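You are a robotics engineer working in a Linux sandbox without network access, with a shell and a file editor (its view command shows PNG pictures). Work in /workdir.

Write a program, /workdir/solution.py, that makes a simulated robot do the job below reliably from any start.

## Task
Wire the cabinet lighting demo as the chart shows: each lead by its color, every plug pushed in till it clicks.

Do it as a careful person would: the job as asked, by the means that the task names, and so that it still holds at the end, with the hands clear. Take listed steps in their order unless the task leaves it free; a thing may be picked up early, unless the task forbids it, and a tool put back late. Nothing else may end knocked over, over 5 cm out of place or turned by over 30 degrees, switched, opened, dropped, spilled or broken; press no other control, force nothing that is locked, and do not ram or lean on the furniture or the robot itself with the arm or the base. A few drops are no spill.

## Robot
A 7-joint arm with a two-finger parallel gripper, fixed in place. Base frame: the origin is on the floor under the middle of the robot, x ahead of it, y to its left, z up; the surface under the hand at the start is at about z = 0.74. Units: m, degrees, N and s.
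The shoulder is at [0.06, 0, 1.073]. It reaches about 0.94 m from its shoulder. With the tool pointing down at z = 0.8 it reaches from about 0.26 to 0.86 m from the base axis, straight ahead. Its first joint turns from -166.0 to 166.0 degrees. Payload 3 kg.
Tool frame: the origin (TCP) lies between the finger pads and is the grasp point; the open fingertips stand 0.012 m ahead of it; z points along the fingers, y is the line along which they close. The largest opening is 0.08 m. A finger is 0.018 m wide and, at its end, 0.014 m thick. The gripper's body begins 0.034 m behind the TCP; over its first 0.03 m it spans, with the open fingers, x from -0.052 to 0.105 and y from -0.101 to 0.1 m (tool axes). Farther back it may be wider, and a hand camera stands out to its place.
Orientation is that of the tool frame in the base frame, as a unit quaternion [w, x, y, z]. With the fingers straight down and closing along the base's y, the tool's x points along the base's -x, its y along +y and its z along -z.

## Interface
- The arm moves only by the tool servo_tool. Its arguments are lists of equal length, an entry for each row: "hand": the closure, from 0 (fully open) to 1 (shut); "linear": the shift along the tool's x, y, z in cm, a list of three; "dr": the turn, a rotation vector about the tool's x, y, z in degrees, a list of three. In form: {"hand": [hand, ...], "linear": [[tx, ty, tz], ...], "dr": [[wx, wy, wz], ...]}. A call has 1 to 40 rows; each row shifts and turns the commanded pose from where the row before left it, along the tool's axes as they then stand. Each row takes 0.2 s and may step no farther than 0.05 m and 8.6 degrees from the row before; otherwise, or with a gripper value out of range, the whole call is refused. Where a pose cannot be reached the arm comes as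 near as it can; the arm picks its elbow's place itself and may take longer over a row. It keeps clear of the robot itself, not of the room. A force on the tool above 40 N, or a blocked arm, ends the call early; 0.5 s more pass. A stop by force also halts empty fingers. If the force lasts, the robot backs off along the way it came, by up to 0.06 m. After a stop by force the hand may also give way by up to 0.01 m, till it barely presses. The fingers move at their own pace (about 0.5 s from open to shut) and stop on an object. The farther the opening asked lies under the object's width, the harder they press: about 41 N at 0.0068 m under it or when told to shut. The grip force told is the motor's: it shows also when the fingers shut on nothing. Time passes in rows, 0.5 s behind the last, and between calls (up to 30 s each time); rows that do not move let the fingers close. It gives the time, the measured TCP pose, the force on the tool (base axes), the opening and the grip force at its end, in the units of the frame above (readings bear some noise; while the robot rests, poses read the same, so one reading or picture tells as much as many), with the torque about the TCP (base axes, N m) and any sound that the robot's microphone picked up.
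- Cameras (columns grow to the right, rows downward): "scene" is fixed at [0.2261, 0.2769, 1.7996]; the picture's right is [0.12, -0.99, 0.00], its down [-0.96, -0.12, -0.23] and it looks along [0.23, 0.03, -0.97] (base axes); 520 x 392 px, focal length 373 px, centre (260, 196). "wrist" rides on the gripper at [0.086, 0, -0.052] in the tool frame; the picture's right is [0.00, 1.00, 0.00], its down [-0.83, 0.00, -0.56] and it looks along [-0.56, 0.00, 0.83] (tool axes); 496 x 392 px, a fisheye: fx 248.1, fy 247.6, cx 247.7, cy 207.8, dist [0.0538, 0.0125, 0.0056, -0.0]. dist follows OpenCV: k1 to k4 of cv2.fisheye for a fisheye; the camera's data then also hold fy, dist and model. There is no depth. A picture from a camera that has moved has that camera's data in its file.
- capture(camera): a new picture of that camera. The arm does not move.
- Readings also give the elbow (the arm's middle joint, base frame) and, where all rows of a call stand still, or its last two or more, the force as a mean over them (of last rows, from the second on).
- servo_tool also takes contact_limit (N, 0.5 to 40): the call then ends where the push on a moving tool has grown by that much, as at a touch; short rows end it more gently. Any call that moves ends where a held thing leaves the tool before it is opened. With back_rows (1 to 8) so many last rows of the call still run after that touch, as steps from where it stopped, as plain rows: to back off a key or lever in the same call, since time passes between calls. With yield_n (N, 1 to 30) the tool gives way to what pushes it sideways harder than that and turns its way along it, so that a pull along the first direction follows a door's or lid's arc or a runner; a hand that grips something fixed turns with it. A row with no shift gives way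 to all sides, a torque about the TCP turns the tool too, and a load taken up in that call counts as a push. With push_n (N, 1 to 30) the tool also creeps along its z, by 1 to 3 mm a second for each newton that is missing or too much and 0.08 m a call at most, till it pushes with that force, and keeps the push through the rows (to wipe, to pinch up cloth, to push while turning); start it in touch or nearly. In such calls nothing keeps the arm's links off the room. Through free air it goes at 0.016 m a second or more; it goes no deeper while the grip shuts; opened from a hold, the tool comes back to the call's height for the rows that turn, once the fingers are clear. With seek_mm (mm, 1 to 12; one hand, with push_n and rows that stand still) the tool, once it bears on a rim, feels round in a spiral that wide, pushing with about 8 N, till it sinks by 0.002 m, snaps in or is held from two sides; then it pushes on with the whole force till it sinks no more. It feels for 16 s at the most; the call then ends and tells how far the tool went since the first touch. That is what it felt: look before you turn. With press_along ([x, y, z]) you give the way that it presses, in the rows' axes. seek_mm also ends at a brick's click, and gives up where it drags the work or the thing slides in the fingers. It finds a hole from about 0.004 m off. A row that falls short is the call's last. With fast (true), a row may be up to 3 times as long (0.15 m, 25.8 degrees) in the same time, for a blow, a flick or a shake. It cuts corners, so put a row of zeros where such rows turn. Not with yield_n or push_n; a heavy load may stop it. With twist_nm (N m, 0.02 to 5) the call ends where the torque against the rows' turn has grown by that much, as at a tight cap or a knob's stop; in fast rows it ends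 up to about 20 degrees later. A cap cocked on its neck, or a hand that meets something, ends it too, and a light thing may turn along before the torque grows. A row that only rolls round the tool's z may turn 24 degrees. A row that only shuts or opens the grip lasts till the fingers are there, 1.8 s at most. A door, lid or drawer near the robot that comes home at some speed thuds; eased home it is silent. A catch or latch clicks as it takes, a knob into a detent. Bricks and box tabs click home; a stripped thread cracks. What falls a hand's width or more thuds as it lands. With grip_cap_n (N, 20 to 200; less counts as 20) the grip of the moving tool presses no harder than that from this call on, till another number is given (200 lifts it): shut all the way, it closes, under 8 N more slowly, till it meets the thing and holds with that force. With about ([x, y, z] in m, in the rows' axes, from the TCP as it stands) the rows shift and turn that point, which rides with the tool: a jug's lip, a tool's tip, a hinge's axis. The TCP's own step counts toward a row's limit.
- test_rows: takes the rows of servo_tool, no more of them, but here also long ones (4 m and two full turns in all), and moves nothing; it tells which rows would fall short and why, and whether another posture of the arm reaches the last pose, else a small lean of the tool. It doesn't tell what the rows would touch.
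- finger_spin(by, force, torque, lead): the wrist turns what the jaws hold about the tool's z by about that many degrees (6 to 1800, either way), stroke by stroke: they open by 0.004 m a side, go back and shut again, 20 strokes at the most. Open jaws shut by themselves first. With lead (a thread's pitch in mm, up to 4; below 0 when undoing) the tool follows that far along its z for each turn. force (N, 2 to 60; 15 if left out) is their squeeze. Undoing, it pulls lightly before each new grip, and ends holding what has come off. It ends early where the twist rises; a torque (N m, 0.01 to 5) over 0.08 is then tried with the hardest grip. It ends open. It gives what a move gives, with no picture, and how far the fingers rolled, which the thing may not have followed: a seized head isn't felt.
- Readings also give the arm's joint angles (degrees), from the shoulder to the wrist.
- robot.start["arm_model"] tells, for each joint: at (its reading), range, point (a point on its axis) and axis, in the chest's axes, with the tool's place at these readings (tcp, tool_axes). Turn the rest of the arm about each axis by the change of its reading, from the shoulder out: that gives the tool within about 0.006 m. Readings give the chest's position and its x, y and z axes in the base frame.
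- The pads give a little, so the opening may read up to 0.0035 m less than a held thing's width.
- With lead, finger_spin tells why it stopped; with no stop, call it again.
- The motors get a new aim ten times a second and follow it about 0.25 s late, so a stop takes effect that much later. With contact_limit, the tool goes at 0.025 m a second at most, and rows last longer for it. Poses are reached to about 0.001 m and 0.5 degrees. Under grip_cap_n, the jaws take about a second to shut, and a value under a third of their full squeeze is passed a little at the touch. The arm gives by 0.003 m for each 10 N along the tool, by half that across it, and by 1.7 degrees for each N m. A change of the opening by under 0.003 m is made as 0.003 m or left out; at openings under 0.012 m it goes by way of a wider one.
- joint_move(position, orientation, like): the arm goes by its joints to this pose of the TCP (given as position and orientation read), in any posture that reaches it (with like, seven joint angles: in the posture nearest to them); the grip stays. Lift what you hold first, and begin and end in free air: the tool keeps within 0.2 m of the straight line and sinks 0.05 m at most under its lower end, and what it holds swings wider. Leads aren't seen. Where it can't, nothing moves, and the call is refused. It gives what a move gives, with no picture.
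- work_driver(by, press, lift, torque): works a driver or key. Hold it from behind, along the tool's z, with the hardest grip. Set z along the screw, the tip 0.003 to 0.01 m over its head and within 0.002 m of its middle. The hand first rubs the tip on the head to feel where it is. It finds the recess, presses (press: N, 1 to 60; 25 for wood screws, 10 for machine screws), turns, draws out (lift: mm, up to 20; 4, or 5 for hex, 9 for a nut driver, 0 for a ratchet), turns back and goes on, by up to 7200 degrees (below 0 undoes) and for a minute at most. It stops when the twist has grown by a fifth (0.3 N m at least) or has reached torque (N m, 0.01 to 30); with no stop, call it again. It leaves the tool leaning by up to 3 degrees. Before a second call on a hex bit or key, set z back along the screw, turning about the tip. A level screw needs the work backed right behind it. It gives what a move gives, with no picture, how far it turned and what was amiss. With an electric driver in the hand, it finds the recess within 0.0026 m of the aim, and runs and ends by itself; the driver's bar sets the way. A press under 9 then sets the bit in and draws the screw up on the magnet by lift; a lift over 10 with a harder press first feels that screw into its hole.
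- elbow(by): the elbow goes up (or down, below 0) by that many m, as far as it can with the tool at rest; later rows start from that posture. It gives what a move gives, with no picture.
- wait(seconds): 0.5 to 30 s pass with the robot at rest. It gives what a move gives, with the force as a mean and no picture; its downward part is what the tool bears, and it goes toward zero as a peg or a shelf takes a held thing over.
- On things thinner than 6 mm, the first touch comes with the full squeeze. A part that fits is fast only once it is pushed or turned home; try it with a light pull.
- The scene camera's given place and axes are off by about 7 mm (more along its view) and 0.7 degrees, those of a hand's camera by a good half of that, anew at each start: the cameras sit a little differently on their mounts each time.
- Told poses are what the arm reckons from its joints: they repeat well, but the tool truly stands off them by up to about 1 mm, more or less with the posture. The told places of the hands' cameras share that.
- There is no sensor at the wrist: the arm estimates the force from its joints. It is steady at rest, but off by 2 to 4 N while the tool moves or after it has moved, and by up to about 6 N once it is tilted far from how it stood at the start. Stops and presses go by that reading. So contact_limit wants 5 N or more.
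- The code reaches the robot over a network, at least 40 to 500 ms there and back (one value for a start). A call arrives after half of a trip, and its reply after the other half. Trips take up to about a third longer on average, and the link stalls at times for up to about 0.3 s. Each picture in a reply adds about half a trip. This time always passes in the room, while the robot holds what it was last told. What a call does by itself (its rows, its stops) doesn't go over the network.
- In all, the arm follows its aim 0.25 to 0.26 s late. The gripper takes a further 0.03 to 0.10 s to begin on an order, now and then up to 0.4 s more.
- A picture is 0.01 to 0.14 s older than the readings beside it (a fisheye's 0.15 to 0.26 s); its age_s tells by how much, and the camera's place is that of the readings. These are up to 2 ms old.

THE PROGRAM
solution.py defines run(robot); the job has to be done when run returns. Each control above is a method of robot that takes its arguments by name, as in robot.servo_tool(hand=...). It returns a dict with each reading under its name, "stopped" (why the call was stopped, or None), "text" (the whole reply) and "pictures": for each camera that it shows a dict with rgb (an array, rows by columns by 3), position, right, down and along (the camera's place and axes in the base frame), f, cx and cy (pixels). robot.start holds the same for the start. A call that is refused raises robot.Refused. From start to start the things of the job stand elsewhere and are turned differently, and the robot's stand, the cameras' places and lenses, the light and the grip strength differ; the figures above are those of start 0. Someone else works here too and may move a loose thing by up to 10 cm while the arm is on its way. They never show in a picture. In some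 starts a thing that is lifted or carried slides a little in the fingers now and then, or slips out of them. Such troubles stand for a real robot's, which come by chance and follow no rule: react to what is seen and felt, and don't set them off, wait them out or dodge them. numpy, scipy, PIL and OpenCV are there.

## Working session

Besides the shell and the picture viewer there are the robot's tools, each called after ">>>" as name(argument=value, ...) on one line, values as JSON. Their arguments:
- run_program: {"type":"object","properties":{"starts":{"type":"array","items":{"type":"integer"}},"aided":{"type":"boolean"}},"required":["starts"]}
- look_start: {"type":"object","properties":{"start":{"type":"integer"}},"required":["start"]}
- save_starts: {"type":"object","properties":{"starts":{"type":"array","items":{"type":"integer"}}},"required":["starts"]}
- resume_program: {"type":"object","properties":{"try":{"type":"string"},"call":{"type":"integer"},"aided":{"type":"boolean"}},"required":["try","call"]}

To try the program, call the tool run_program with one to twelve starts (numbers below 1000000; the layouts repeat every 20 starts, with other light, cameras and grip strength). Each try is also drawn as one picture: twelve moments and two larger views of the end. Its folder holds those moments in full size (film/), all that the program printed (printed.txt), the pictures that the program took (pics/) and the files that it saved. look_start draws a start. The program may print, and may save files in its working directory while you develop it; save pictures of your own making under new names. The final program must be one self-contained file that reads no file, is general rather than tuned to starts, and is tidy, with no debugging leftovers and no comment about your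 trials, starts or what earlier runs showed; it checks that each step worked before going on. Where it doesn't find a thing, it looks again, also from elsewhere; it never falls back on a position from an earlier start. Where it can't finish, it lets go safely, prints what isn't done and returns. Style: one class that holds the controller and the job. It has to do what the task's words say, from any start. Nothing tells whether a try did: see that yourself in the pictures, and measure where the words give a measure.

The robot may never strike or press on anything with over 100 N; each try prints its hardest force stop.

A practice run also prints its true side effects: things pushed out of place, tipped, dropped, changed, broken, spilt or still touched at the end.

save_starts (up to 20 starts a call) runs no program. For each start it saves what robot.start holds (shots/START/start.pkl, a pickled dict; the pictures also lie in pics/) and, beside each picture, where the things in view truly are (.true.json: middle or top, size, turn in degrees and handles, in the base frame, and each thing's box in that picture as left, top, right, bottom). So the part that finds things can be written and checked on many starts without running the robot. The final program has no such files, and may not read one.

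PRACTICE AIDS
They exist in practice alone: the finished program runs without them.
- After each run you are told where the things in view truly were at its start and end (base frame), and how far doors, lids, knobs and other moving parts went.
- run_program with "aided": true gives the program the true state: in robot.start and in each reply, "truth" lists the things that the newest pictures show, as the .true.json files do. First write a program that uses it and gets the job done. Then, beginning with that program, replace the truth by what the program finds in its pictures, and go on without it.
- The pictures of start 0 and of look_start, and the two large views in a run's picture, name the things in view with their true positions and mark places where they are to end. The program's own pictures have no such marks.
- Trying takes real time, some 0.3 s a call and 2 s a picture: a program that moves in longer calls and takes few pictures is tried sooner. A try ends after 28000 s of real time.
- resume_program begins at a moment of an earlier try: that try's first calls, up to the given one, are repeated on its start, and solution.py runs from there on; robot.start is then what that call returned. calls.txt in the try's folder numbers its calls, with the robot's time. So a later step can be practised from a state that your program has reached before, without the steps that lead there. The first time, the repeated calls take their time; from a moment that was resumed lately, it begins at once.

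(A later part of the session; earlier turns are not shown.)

```bash
cd /workdir && cat src/50_cords.py && cat src/00_head.py src/10_arm.py
```

```text
    def trace(self, view, colour, plug):
        """Follows the cord over the table from the plug's back: points CORD_STEP apart."""
        tints = self.colours(view)
        own = tints[colour].sure * (1 - self.hidden(view))
        evidence = np.maximum(own, 0.4 * np.minimum(sum(tint.sure for tint in tints.values()), 1))
        kinks, bends = (grid.ravel() for grid in np.meshgrid(np.linspace(-0.4, 0.4, 9), np.linspace(-1, 1, 9)))
        point = (plug.centre - (BODY[0] + CORD_STEP) * plug.axes[:, 0]) * (1, 1, 0) + (self.origin[2] + 0.003) * UP
        angle, path, seen, doubt = np.arctan2(-plug.axes[1, 0], -plug.axes[0, 0]), [point], 1, 0
        while len(path) < 40 and doubt < 16 and self.local(point)[1] > -0.33:
            angles = angle + kinks[:, None] + bends[:, None] * np.linspace(0, 1, 12)
            steps = np.stack([np.cos(angles), np.sin(angles), 0 * angles], -1) * CORD_STEP / 2
            arcs = point + np.cumsum(steps, 1)
            scores = self.sample(evidence, self.project(view, arcs)) @ np.linspace(1, 0.5, 12)
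            best = (scores - 2 * kinks ** 2 - 0.7 * bends ** 2).argmax()
            point, angle = arcs[best, 1], angles[best, 2]
            path.append(point)
            here = self.sample(evidence, self.project(view, point[None, None]))[0, 0]
            seen, doubt = (len(path), 0) if here > 0.5 else (seen, doubt + (1 if here > 0.2 else 4))
        return np.array(path[:seen])

    def right_way_round(self, view, colour, plug):
        """The plug's axes, turned about if its cord is plainly seen to leave by the other end."""
        ways = [SimpleNamespace(centre=plug.centre, axes=plug.axes * (way, way, 1)) for way in (1, -1)]
        cords = [self.project(view, self.trace(view, colour, way)[None, :10]) for way in ways]
        behind, ahead = (self.sample(self.colours(view)[colour].sure, cord).sum() for cord in cords)
        return ways[int(ahead > 2 * behind + 1.5)].axes

    def study(self, view, colour, plug):
        """A loose plug with its cord, what else is in the picture, and how far behind its nose leads lie over it."""
        cord = self.trace(view, colour, plug)
        tints = self.colours(view)
        itself = self.outline(view, plug, 0.002)
        wide = 0.011 * view.focal[0] / np.linalg.norm(plug.centre - view.position)
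        cv2.polylines(itself, [self.project(view, cord).round().astype(np.int32)], False, 1, int(wide))
        strange = sum(tint.sure for name, tint in tints.items() if name != colour) + tints[colour].sure * (1 - itself)
        top = plug.centre + np.arange(0.012, -0.013, -CORD_STEP)[:, None] * plug.axes[:, 0] + BODY[2] * plug.axes[:, 2]
        spine = np.vstack([top, cord])
        fine = np.linspace(spine[:-1], spine[1:], 4, endpoint=False, axis=1)
        over = np.array([self.sample(cv2.GaussianBlur(tint.sure, (0, 0), 0.7) - tints[colour].sure,
                                     self.project(view, fine)).max(1) for tint in tints.values()])
        over = (over > 0.5) & (over == cv2.dilate(over, np.ones((11, 3))))
        covers = {name: (np.flatnonzero(places).max() + 1) * CORD_STEP
                  for name, places in zip(tints, over) if name != colour and places.any()}
        strange = np.minimum(strange, 1).astype(np.float32)
        nose = top[0] + np.arange(-0.01, 0.022, 0.001)[:, None] * plug.axes[:, 0]
        nose_covered = self.sample(strange, self.project(view, nose[None])).sum() > 1.2
        disc = cv2.getStructuringElement(cv2.MORPH_ELLIPSE, (int(0.8 * wide) | 1,) * 2)
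        return SimpleNamespace(colour=colour, plug=plug, view=view, cord=cord, covers=covers, nose_covered=nose_covered,
                               strange=strange, bulky=cv2.morphologyEx(strange, cv2.MORPH_OPEN, disc))

    def clutter(self, end, pose, opening, tread=0.2):
        """Square millimetres of other plugs and cords in the fingers' way; a cord under them counts by tread."""
        position, axes = pose
        side = axes[:, 1]
        middle = (position + 0.006 * axes[:, 2]) * (1, 1, 0) + self.origin[2] * UP
        x, y = np.meshgrid(np.arange(-0.012, 0.0121, 0.001), np.arange(-0.038, 0.0381, 0.001))
        low_way = np.interp(np.abs(y) - opening / 2, (0, 0.004, 0.014, 0.017), (1, tread, tread, 0))
        high_way = np.interp(np.abs(y) - opening / 2, (0.017, 0.02), (1, 0))
        points = middle + x[..., None] * np.cross(side, UP) + y[..., None] * side
        low, high = (self.project(end.view, points + h * UP) for h in (0.003, 0.016))
        cords = max((self.sample(end.strange, pixels, 0.3) * low_way).sum() for pixels in (low, high))
        plugs = (self.sample(end.bulky, (low + high) / 2) * high_way).sum()
        return cords + plugs + 40 * sum(np.linalg.norm(position - spot) < 0.012 for spot in self.blocked)

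"""Wires the cabinet lighting demo: six leads, twelve plugs, each pushed in till it clicks.

Places are given in the base frame, or in the frame of the row of devices: s runs along the
row from the driver's left end, n into the devices from their fronts, h up from the table.
A plug's frame has its origin in the middle of the body, x toward the pin and z up.
"""
from collections import Counter
from functools import partial
from itertools import product
from types import SimpleNamespace

import cv2
import numpy as np
from scipy.optimize import least_squares
from scipy.spatial.transform import Rotation

UP = np.array([0.0, 0.0, 1.0])
TABLE_Z = 0.74
TABLE_FRONT = -0.26

# The demo: driver, sensor, dimmer, splitter and lights, as (least, most) corners in s, n, h.
DEVICES = np.array([[(0.000, 0, 0), (0.100, 0.06, 0.07)], [(0.135, 0, 0), (0.195, 0.06, 0.07)],
                    [(0.230, 0, 0), (0.380, 0.06, 0.07)], [(0.417, 0, 0), (0.605, 0.06, 0.07)],
                    [(0.641, 0, 0), (0.831, 0.11, 0.08)]])
CABINET = np.array([(0.641, 0.011, 0.0), (0.831, 0.11, 0.24)])
CHART_ROOM = np.array([(-0.1, 0.065, 0.0), (0.85, 0.5, 0.34)])
SOCKET_S = np.array([0.070, 0.165, 0.258, 0.305, 0.352, 0.444, 0.488, 0.532, 0.576, 0.680, 0.735, 0.790])
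SOCKET_H = 0.030
SOCKET_NAMES = ("driver OUT", "sensor OUT", "dimmer DOOR", "dimmer IN", "dimmer OUT", "splitter IN",
                "splitter A", "splitter B", "splitter C", "lights SPOT", "lights SHELF", "lights PLINTH")

# The leads: hue ranges in degrees, and the plug's measures.
HUES = {"red": (-25, 13), "orange": (13, 37), "yellow": (37, 66), "green": (100, 152),
        "blue": (195, 243), "purple": (250, 305)}
WOOD_HUE = 42  # The cabinet's; a plug that is seen at a glancing angle mirrors it.
BODY = np.array([0.014, 0.006, 0.006])
EDGE_RADIUS = 0.0015
LEAD_LENGTH = 0.4
CORD_STEP = 0.004
SLACK = 0.2  # How far a plug may be taken from its partner without dragging it along.
CORD_PULL = 9
PUSH = 22
MOST_STEPS = 140
EASY = 8  # A plan that costs no more is carried out without a search for a better one.
TANGLE = 24  # What it adds to the cost of a plan if one lead gets wound round another.

# The hand without its fingers, as boxes in the tool frame.
HAND = np.array([[(-0.021, -0.103, -0.06), (0.021, 0.103, -0.033)],
                 [(-0.032, -0.103, -0.145), (0.032, 0.103, -0.06)],
                 [(-0.053, -0.017, -0.088), (-0.030, 0.017, -0.049)],
                 [(0.076, -0.013, -0.080), (0.098, 0.013, -0.045)],
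                 [(0.098, -0.013, -0.080), (0.110, 0.013, -0.058)],
                 [(-0.046, -0.046, -0.29), (0.046, 0.046, -0.10)]])


class Trouble(Exception):
    """A step did not go as it should."""


class Wiring:
    """The arm's controller, its eyes and the job."""

    def __init__(self, robot):
        self.robot = robot
        self.clicks, self.popped = 0, False
        self.take(robot.start)
        model, chest = robot.start["arm_model"], np.array(robot.start["chest position"])
        self.joint_zero = np.radians(model["at"])
        self.joint_range = np.radians(model["range"])
        self.joint_points = np.array(model["point"]) + chest
        self.joint_axes = self.unit(np.array(model["axis"]))
        self.tcp_zero = np.array(model["tcp"]) + chest
        self.axes_zero = Rotation.from_matrix(np.array(model["tool_axes"]).T).as_matrix()
        self.hand_points = np.vstack([self.box_edges(*box) for box in HAND])
        self.opening = self.width
        self.mount = np.zeros(6)
        self.white = np.ones(3)
        self.origin, self.row = None, None
        self.sockets = None
        self.wanted = None
        self.plugged, self.doubtful, self.clicked = set(), set(), set()
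        self.deepest = np.full(12, 0.0006)
        self.loose = {colour: [] for colour in HUES}
        self.lies_under, self.put_off = {}, {}
        self.blocked = []
        self.shifts, self.pushes, self.setbacks = Counter(), Counter(), Counter()
        self.tries = {colour: Counter() for colour in HUES}

    # ---------------------------------------------------------------- geometry

    @staticmethod
    def unit(v):
        return v / np.maximum(np.linalg.norm(v, axis=-1, keepdims=True), 1e-12)

    @staticmethod
    def distance(point, others):
        return min((np.linalg.norm(point - other) for other in others), default=np.inf)

    @staticmethod
    def turn(rotvec):
        return Rotation.from_rotvec(rotvec).as_matrix()

    @staticmethod
    def rotvec(matrix):
        return Rotation.from_matrix(matrix).as_rotvec()

    @staticmethod
    def box_edges(low, high, step=0.01):
        """Points along the twelve edges of a box."""
        points = []
        for axis in range(3):
            line = np.linspace(low[axis], high[axis], int((high[axis] - low[axis]) / step) + 2)
            points += product(*[line if k == axis else (low[k], high[k]) for k in range(3)])
        return np.unique(np.array(points), axis=0)

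    def set_row(self, origin, heading):
        ahead = np.array([np.cos(heading), np.sin(heading), 0.0])
        self.origin = np.array(origin, float)
        self.row = np.array([np.cross(ahead, UP), ahead, UP]).T

    def world(self, place):
        return self.origin + np.asarray(place, float) @ self.row.T

    def local(self, point):
        return (np.asarray(point, float) - self.origin) @ self.row

    def heading(self, degrees):
        """The level direction that many degrees to the left of straight into the devices."""
        return self.turn(np.radians(degrees) * UP) @ self.row[:, 1]

    def bearing(self, direction):
        s, n, _ = direction @ self.row
        return np.degrees(np.arctan2(-s, n))

    def hand_axes(self, ahead, tilt):
        """Tool axes with the camera behind and the fingers swung by tilt degrees toward ahead."""
        sin, cos = np.sin(np.radians(tilt)), np.cos(np.radians(tilt))
        side = self.unit(np.cross(UP, ahead))
        above = np.cross(ahead, side)
        return np.array([-cos * ahead - sin * above, side, sin * ahead - cos * above]).T

    @staticmethod
    def finger_boxes(opening):
        boxes = []
        for inner, outer, back, front in ((0, 0.015, -0.012, 0.012), (0.008, 0.028, -0.034, -0.010)):
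            inner, outer = opening / 2 + inner, opening / 2 + outer
            boxes += [((-0.0095, inner, back), (0.0095, outer, front)),
                      ((-0.0095, -outer, back), (0.0095, -inner, front))]
        return boxes

    def clearance(self, position, axes, opening):
        """The least distance from the hand to the devices and the plugs that are in."""
        fingers = [self.box_edges(*box) for box in self.finger_boxes(opening)]
        points = self.local(position + np.vstack([self.hand_points] + fingers) @ axes.T)
        plugs = [np.array([(-0.007, -0.04, 0), (0.007, 0, 0.037)]) + (SOCKET_S[k], 0, 0) for k in self.plugged]
        boxes = np.array([*DEVICES, CABINET, CHART_ROOM, *plugs])
        gaps = np.maximum(boxes[:, None, 0] - points, points - boxes[:, None, 1])
        return np.linalg.norm(np.maximum(gaps, 0), axis=-1).min()

    # ---------------------------------------------------------------- the arm

    def forward(self, joints):
        """The tool's position, its axes and the Jacobian at these joint angles."""
        axes, shift = np.eye(3), np.zeros(3)
        points, spins = [], []
        turns = self.turn(self.joint_axes * (joints - self.joint_zero)[:, None])
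        for point, axis, turn in zip(self.joint_points, self.joint_axes, turns):
            points.append(axes @ point + shift)
            spins.append(axes @ axis)
            shift = shift + axes @ (point - turn @ point)
            axes = axes @ turn
        position = axes @ self.tcp_zero + shift
        jacobian = np.vstack([np.cross(spins, position - np.array(points)).T, np.array(spins).T])
        return position, axes @ self.axes_zero, jacobian

    def solve(self, position, axes, joints, ease=False):
        """Joint angles for a pose, from a guess; with ease, the elbow also seeks its best place."""
        low, high = self.joint_range.T
        for _ in range(60):
            at, frame, jacobian = self.forward(joints)
            error = np.r_[position - at, self.rotvec(axes @ frame.T)]
            step = jacobian.T @ np.linalg.solve(jacobian @ jacobian.T + 1e-4 * np.eye(6), error)
            if ease:
                pull = -joints * (0, 0, 1, 0, 1, 0, 0)
                pull += 4 * (np.maximum(low + 0.4 - joints, 0) - np.maximum(joints - high + 0.4, 0))
                free = np.linalg.svd(jacobian)[2][-1]
                step += 0.4 * free * (free @ pull)
            joints = np.clip(joints + step * min(1, 0.3 / (np.abs(step).max() + 1e-9)), low, high)
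            if np.abs(step).max() < 1e-3:
                break
        return joints if np.linalg.norm(error) < 2e-3 else None

    def margin(self, joints):
        """Degrees to the nearest end of a joint; the elbow ends where the arm is stretched."""
        low, high = self.joint_range.T
        return np.degrees(min((joints - low).min(), (high - joints).min(), joints[3] - 0.45))

    def posture(self, position, axes):
        """An easy posture for a pose, or None if it is out of comfortable reach."""
        azimuth = np.arctan2(position[1], position[0] - self.joint_points[0, 0])
        twist = (np.arctan2(axes[0, 1], -axes[1, 1]) + 2 * np.pi - azimuth) % (2 * np.pi) - np.pi
        joints = self.solve(position, axes, np.array([azimuth, 0.4, 0, 2.0, 0, 0.4, -twist]), ease=True)
        return joints if joints is not None and self.margin(joints) > 6 else None

    def take(self, reply):
        w, x, y, z = reply["orientation"]
        self.position = np.array(reply["position"])
        self.axes = Rotation.from_quat([x, y, z, w]).as_matrix()
        self.joints = np.radians(reply["joint angles"])
        self.width = reply["grip_width"]
        self.clicks += any(sound in str(reply.get("heard")) for sound in ("snap", "click"))
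        self.popped |= "pop" in str(reply.get("heard"))
        return reply

    def between(self, start, end, share):
        return (start[0] + share * (end[0] - start[0]),
                start[1] @ self.turn(share * self.rotvec(start[1].T @ end[1])))

    def servo(self, shifts, turns, **options):
        closure = float(np.clip(1 - self.opening / 0.08, 0, 1))
        return self.take(self.robot.servo_tool(
            hand=[closure] * len(shifts), linear=(100 * np.array(shifts, float)).tolist(),
            dr=np.degrees(np.array(turns, float)).tolist(), **options))

    def slide(self, position, axes=None, step=0.02, **options):
        """Moves the tool on a straight line; tells whether it got there without a stop."""
        axes = self.axes if axes is None else axes
        shift, turn = self.axes.T @ (position - self.position), self.rotvec(self.axes.T @ axes)
        rows = int(np.clip(np.ceil(max(np.linalg.norm(shift) / step, np.linalg.norm(turn) / 0.08)), 1, 39))
        shifts = [self.turn(-turn * k / rows) @ shift / rows for k in range(rows)]
        reply = self.servo(shifts + [np.zeros(3)], [turn / rows] * rows + [np.zeros(3)], **options)
        return not reply["stopped"] and np.linalg.norm(self.position - position) < 0.006

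    def grip(self, opening):
        """Sets the fingers; if they graze the table and stop, the hand goes a little higher and they go on."""
        self.opening = opening
        if self.servo(np.zeros((2, 3)), np.zeros((2, 3)))["stopped"]:
            self.slide(self.position + 0.0007 * UP)
            self.servo(np.zeros((2, 3)), np.zeros((2, 3)))

    def swing(self, position, axes, joints, stray):
        """Goes to a posture by joint moves, so short that the tool stays near the straight line."""
        start, end, first = self.forward(self.joints)[:2], (position, axes), self.joints
        for parts in (1, 2, 3, 4, 6, 8, 12):
            poses = [self.between(start, end, k / parts) for k in range(1, parts + 1)]
            path = [first] + [self.solve(*pose, first + (joints - first) * (k + 1) / parts)
                              for k, pose in enumerate(poses)]
            if any(q is None for q in path):
                continue
            off = 0
            for k in range(parts):
                at, frame, _ = self.forward((path[k] + path[k + 1]) / 2)
                due, due_frame = self.between(start, end, (k + 0.5) / parts)
                off = max(off, np.linalg.norm(at - due) + 0.1 * np.linalg.norm(self.rotvec(frame.T @ due_frame)))
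            if off < stray:
                break
        else:
            raise Trouble("the arm finds no way there")
        for (at, frame), like in zip(poses, path[1:]):
            x, y, z, w = Rotation.from_matrix(frame).as_quat().tolist()
            reply = self.take(self.robot.joint_move(position=at.tolist(), orientation=[w, x, y, z],
                                                    like=np.degrees(like).tolist()))
            if reply["stopped"]:
                raise Trouble("the arm was stopped on its way")

    def route(self, position, axes):
        """Poses that lead the hand there on straight lines, round the devices where they are in the way."""
        start, end = (self.position, self.axes), (position, axes)
        for back, lift in ((0, 0), (0.04, 0.01), (0.08, 0.02), (0.04, 0.08), (0.14, 0.08), (0.08, 0.25)):
            middle = self.between(start, end, 0.5)
            middle = (middle[0] + self.row @ (0, -back, lift), middle[1])
            room = [self.clearance(*self.between(*leg, share), self.opening)
                    for leg in ((start, middle), (middle, end)) for share in np.linspace(0, 1, 8)]
            if min(room) >= min(0.015, 0.7 * room[0], 0.7 * room[-1]) and self.posture(*middle) is not None:
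                return [middle, end] if back else [end], np.median(room)
        raise Trouble("the hand finds no free way")

    def travel(self, position, axes):
        """Takes the empty hand to a pose in free air."""
        if self.posture(position, axes) is None:
            raise Trouble("a pose is out of reach")
        poses, room = self.route(position, axes)
        low = min(self.position[2], position[2]) - self.origin[2] - 0.04
        for pose in poses:
            self.swing(*pose, self.posture(*pose), np.clip(min(room, low) / 3, 0.004, 0.03))

    def carry(self, position, axes):
        """Takes a held thing to a pose, stopping if its cord catches; the elbow is set right on the way."""
        for end in self.route(position, axes)[0]:
            start = (self.position, self.axes)
            way = max(np.linalg.norm(end[0] - start[0]) / 0.09, np.linalg.norm(self.rotvec(start[1].T @ end[1])) / 0.35)
            for share in np.linspace(0, 1, int(way) + 2)[1:]:
                if not self.slide(*self.between(start, end, share), step=0.005, contact_limit=CORD_PULL):
                    raise Trouble("the plug was stopped on its way")
                easy = self.posture(self.position, self.axes)
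                if easy is not None and np.abs(easy - self.joints).max() > 0.35:
                    self.swing(self.position, self.axes, easy, 0.003)

    def first_pose(self, poses, room=0.012):
        """The first of these poses that is free and in reach."""
        for pose in poses:
            if self.clearance(*pose, self.opening) > room and self.posture(*pose) is not None:
                return pose
        raise Trouble("there is no place to look from")
```

```bash
cd /workdir && cat dev/replan.py; cat dev/t_run.py; cat dev/sum.sh; cat dev/st.py; cat build.sh; ls runs | tail -30
```

```text
from off import *
import glob,re,sys
from multiprocessing import Pool
cases=[]
for f in sorted(glob.glob('/workdir/runs/0[23]*/log.txt')):
    run=f.split('/')[-2]
    if run[:3] not in ('023','024','036','037','039') or run=='039_start1219': continue
    L=open(f).read().split('\n'); last=[]
    for i,l in enumerate(L):
        m=re.match(r'^([A-Z]+) t',l)
        if m: last=[]; col=m[1].lower()
        m=re.search(r'take \((\S+) (\S+) b(\S+) .*v(\d+) -> (\S+) .* clut (\d+) tilt (\d+) back (\d+) sw (\S+) op (\d+)',l)
        if m: last.append((int(m[6]),int(m[4]),float(m[1]),float(m[2]),None if m[5]=='None' else int(m[5]),int(m[8]),int(m[10])))
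        if l.startswith('  hover') and last:
            if min(last)[0]>=3: cases.append((run,col,*min(last),'STOP' in L[i+1]))
            last=[]
def job(c):
    run,col,cl,vid,s,n,sock,back,op,stop=c
    w,v=mk(run,vid); w.tries={k:Counter() for k in HUES}; w.blocked=[]
    P=[p for p in w.loose_plugs(v,col) if np.linalg.norm(w.local(p.centre)[:2]-(s,n))<0.01]
    if not P: return None
    e=w.study(v,col,P[0]); out=[]
    for tread in (0.2,0.6,1):
        w.clutter=lambda end,pose,opening,tread=tread:Wiring.clutter(w,end,pose,opening,tread)
        p=w.plan_grasp(e,sock); out.append(p and (round(p.clutter),round(p.back*1e3),p.swivel,round(p.opening*1e3)))
    del w.clutter
    t=w.plan_tow(e,s if sock is None else SOCKET_S[sock])
    return c,bool(e.nose_covered),{k[0]:int(x*1e3) for k,x in e.covers.items()},out,t and round(float(t.cost),1),len(e.cord)
cv2.setNumThreads(1)
print(len(cases))
with Pool(2) as p: R=[r for r in p.imap(job,cases) if r]
pickle.dump(R,open('replan.pkl','wb'))

def run(robot):
    t=time.time(); w=Dbg(robot); w.run(); log('real %.0f cpu %.0f'%(time.time()-t,time.process_time()))
#!/usr/bin/env python3
import sys,glob,re
for d in sorted(glob.glob(f'/workdir/runs/{sys.argv[1]}_start*'),key=lambda d:int(d.split('start')[1])):
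    L=open(d+'/log.txt').read().splitlines(); T='\n'.join(L)
    print('==',d.split('/')[-1],L[-1],'tows',T.count('  TOW'),'rakes',T.count('  RAKE'),'asides',T.count(' aside'),'pushes',T.count(' push'),'seeks',T.count(' seek'),'OK' if 'All twelve' in T else 'FAIL')
    n=0
    for i,l in enumerate(L):
        show=False
        if 'STOP' in l and ('40 N' in l or not re.search(r'shut w|STOP|  push',L[i+1]) ): show=True
        if re.search(r'HEARD|\*\*\*|NO SNAP',l) and 'All twelve' not in l: show=True
        if l.endswith('None') and 'tow None' not in l and 'seat' not in l: show=True
        m=re.search(r'(hold|hover) v\d+ d? ?\[(.*?)\] \[(.*?)\] fit (\S+)',l)
        if m and (float(m[4])<0.45 or max(abs(float(x)) for x in m[2].split())>2.6 or abs(float(m[3].split()[1]))>(5 if m[1]=='hold' else 9)): show=True
        m=re.search(r'seat .*\[(.*?)\].*fit (\S+)',l)
        if m and (float(m[2])<0.5 or float(m[1].split()[1])<-0.5): show=True
        if show:
            n+=1
            if n<=int(sys.argv[2] if len(sys.argv)>2 else 12): print(re.sub(r' +',' ',l.replace('the force on the tool','F').replace('changed by as much as was','chg'))[:130])
    if n>12: print('  ...',n)
import glob,re,sys,collections
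rows=[]
for f in sorted(glob.glob('/workdir/runs/0[23]*/log.txt')):
    run=f.split('/')[-2]
    if run[:3] not in ('020','022','023','024','036','037','039'): continue
    L=open(f).read().split('\n'); last=[]
    for i,l in enumerate(L):
        if re.match(r'^[A-Z]+ t',l): last=[]
        m=re.search(r'take \((\S+) (\S+) b(\S+) .*v(\d+) -> .* clut (\d+) tilt (\d+) back (\d+) sw (\S+) op (\d+)',l)
        if m: last.append((int(m[5]),int(m[4]),int(m[7]),int(m[8]),int(m[9])))
        if (l.startswith('  hover') and last) or l.startswith('  TOW'):
            ev=[]
            for k in L[i+1:]:
                if re.match(r'^[A-Z]+ t|  hold| seat',k): break
                if 'STOP' in k:
                    h=float(k.split()[-1].strip(']')) if k.split()[-1]!=']' else float(k.split()[-2]); w=float(re.search(r' w (\S+)',k)[1])
                    ev.append('S(w%.0f h%.0f)'%(w*1e3,h*1e3))
                elif 'shut' in k: ev.append(k.strip()[5:])
                elif 'nose' in k: ev.append('nose')
                elif '***' in k: ev.append(k[18:50])
            rows.append((run,'TOW' if 'TOW' in l else min(last),ev))
G=[r for r in rows if r[1]!='TOW']; print(len(G),'grasps',len(rows)-len(G),'tows')
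print('clutter hist',sorted(collections.Counter(min(r[1][0]//5*5,60) for r in G).items()))
print('widths',sorted(collections.Counter(e.split()[0] for r in G for e in r[2] if e[0]=='w').items()))
for r in rows:
    if r[0]=='039_start1219': continue
    if any(e[0]=='S' for e in r[2][:-1] if not e.startswith('S(w11 h1')) or any(e.startswith('the') for e in r[2]) or any(e[0]=='w' and r[1]!='TOW' and not 10.8<float(e.split()[0][1:])<11.35 for e in r[2]): print(*r)
#!/bin/bash
# usage: build.sh [dev tail file]
cd /workdir
if [ -n "$1" ]; then cat src/[0-8]*.py dev/dbg.py $1 > solution.py; else cat src/*.py > solution.py; fi
cat src/[0-8]*.py > dev/core.py
python3 -m py_compile solution.py
039_start1201
039_start1202
039_start1204
039_start1206
039_start1207
039_start1209
039_start1211
039_start1213
039_start1214
039_start1216
039_start1217
039_start1219
040_start2000
040_start2001
040_start2002
040_start2003
040_start2004
040_start2005
040_start2006
040_start2007
040_start2008
040_start2009
040_start2010
040_start2011
041_start2007
042_start2007
043_start2007
044_start2007
045_start2007
046_start2007
```

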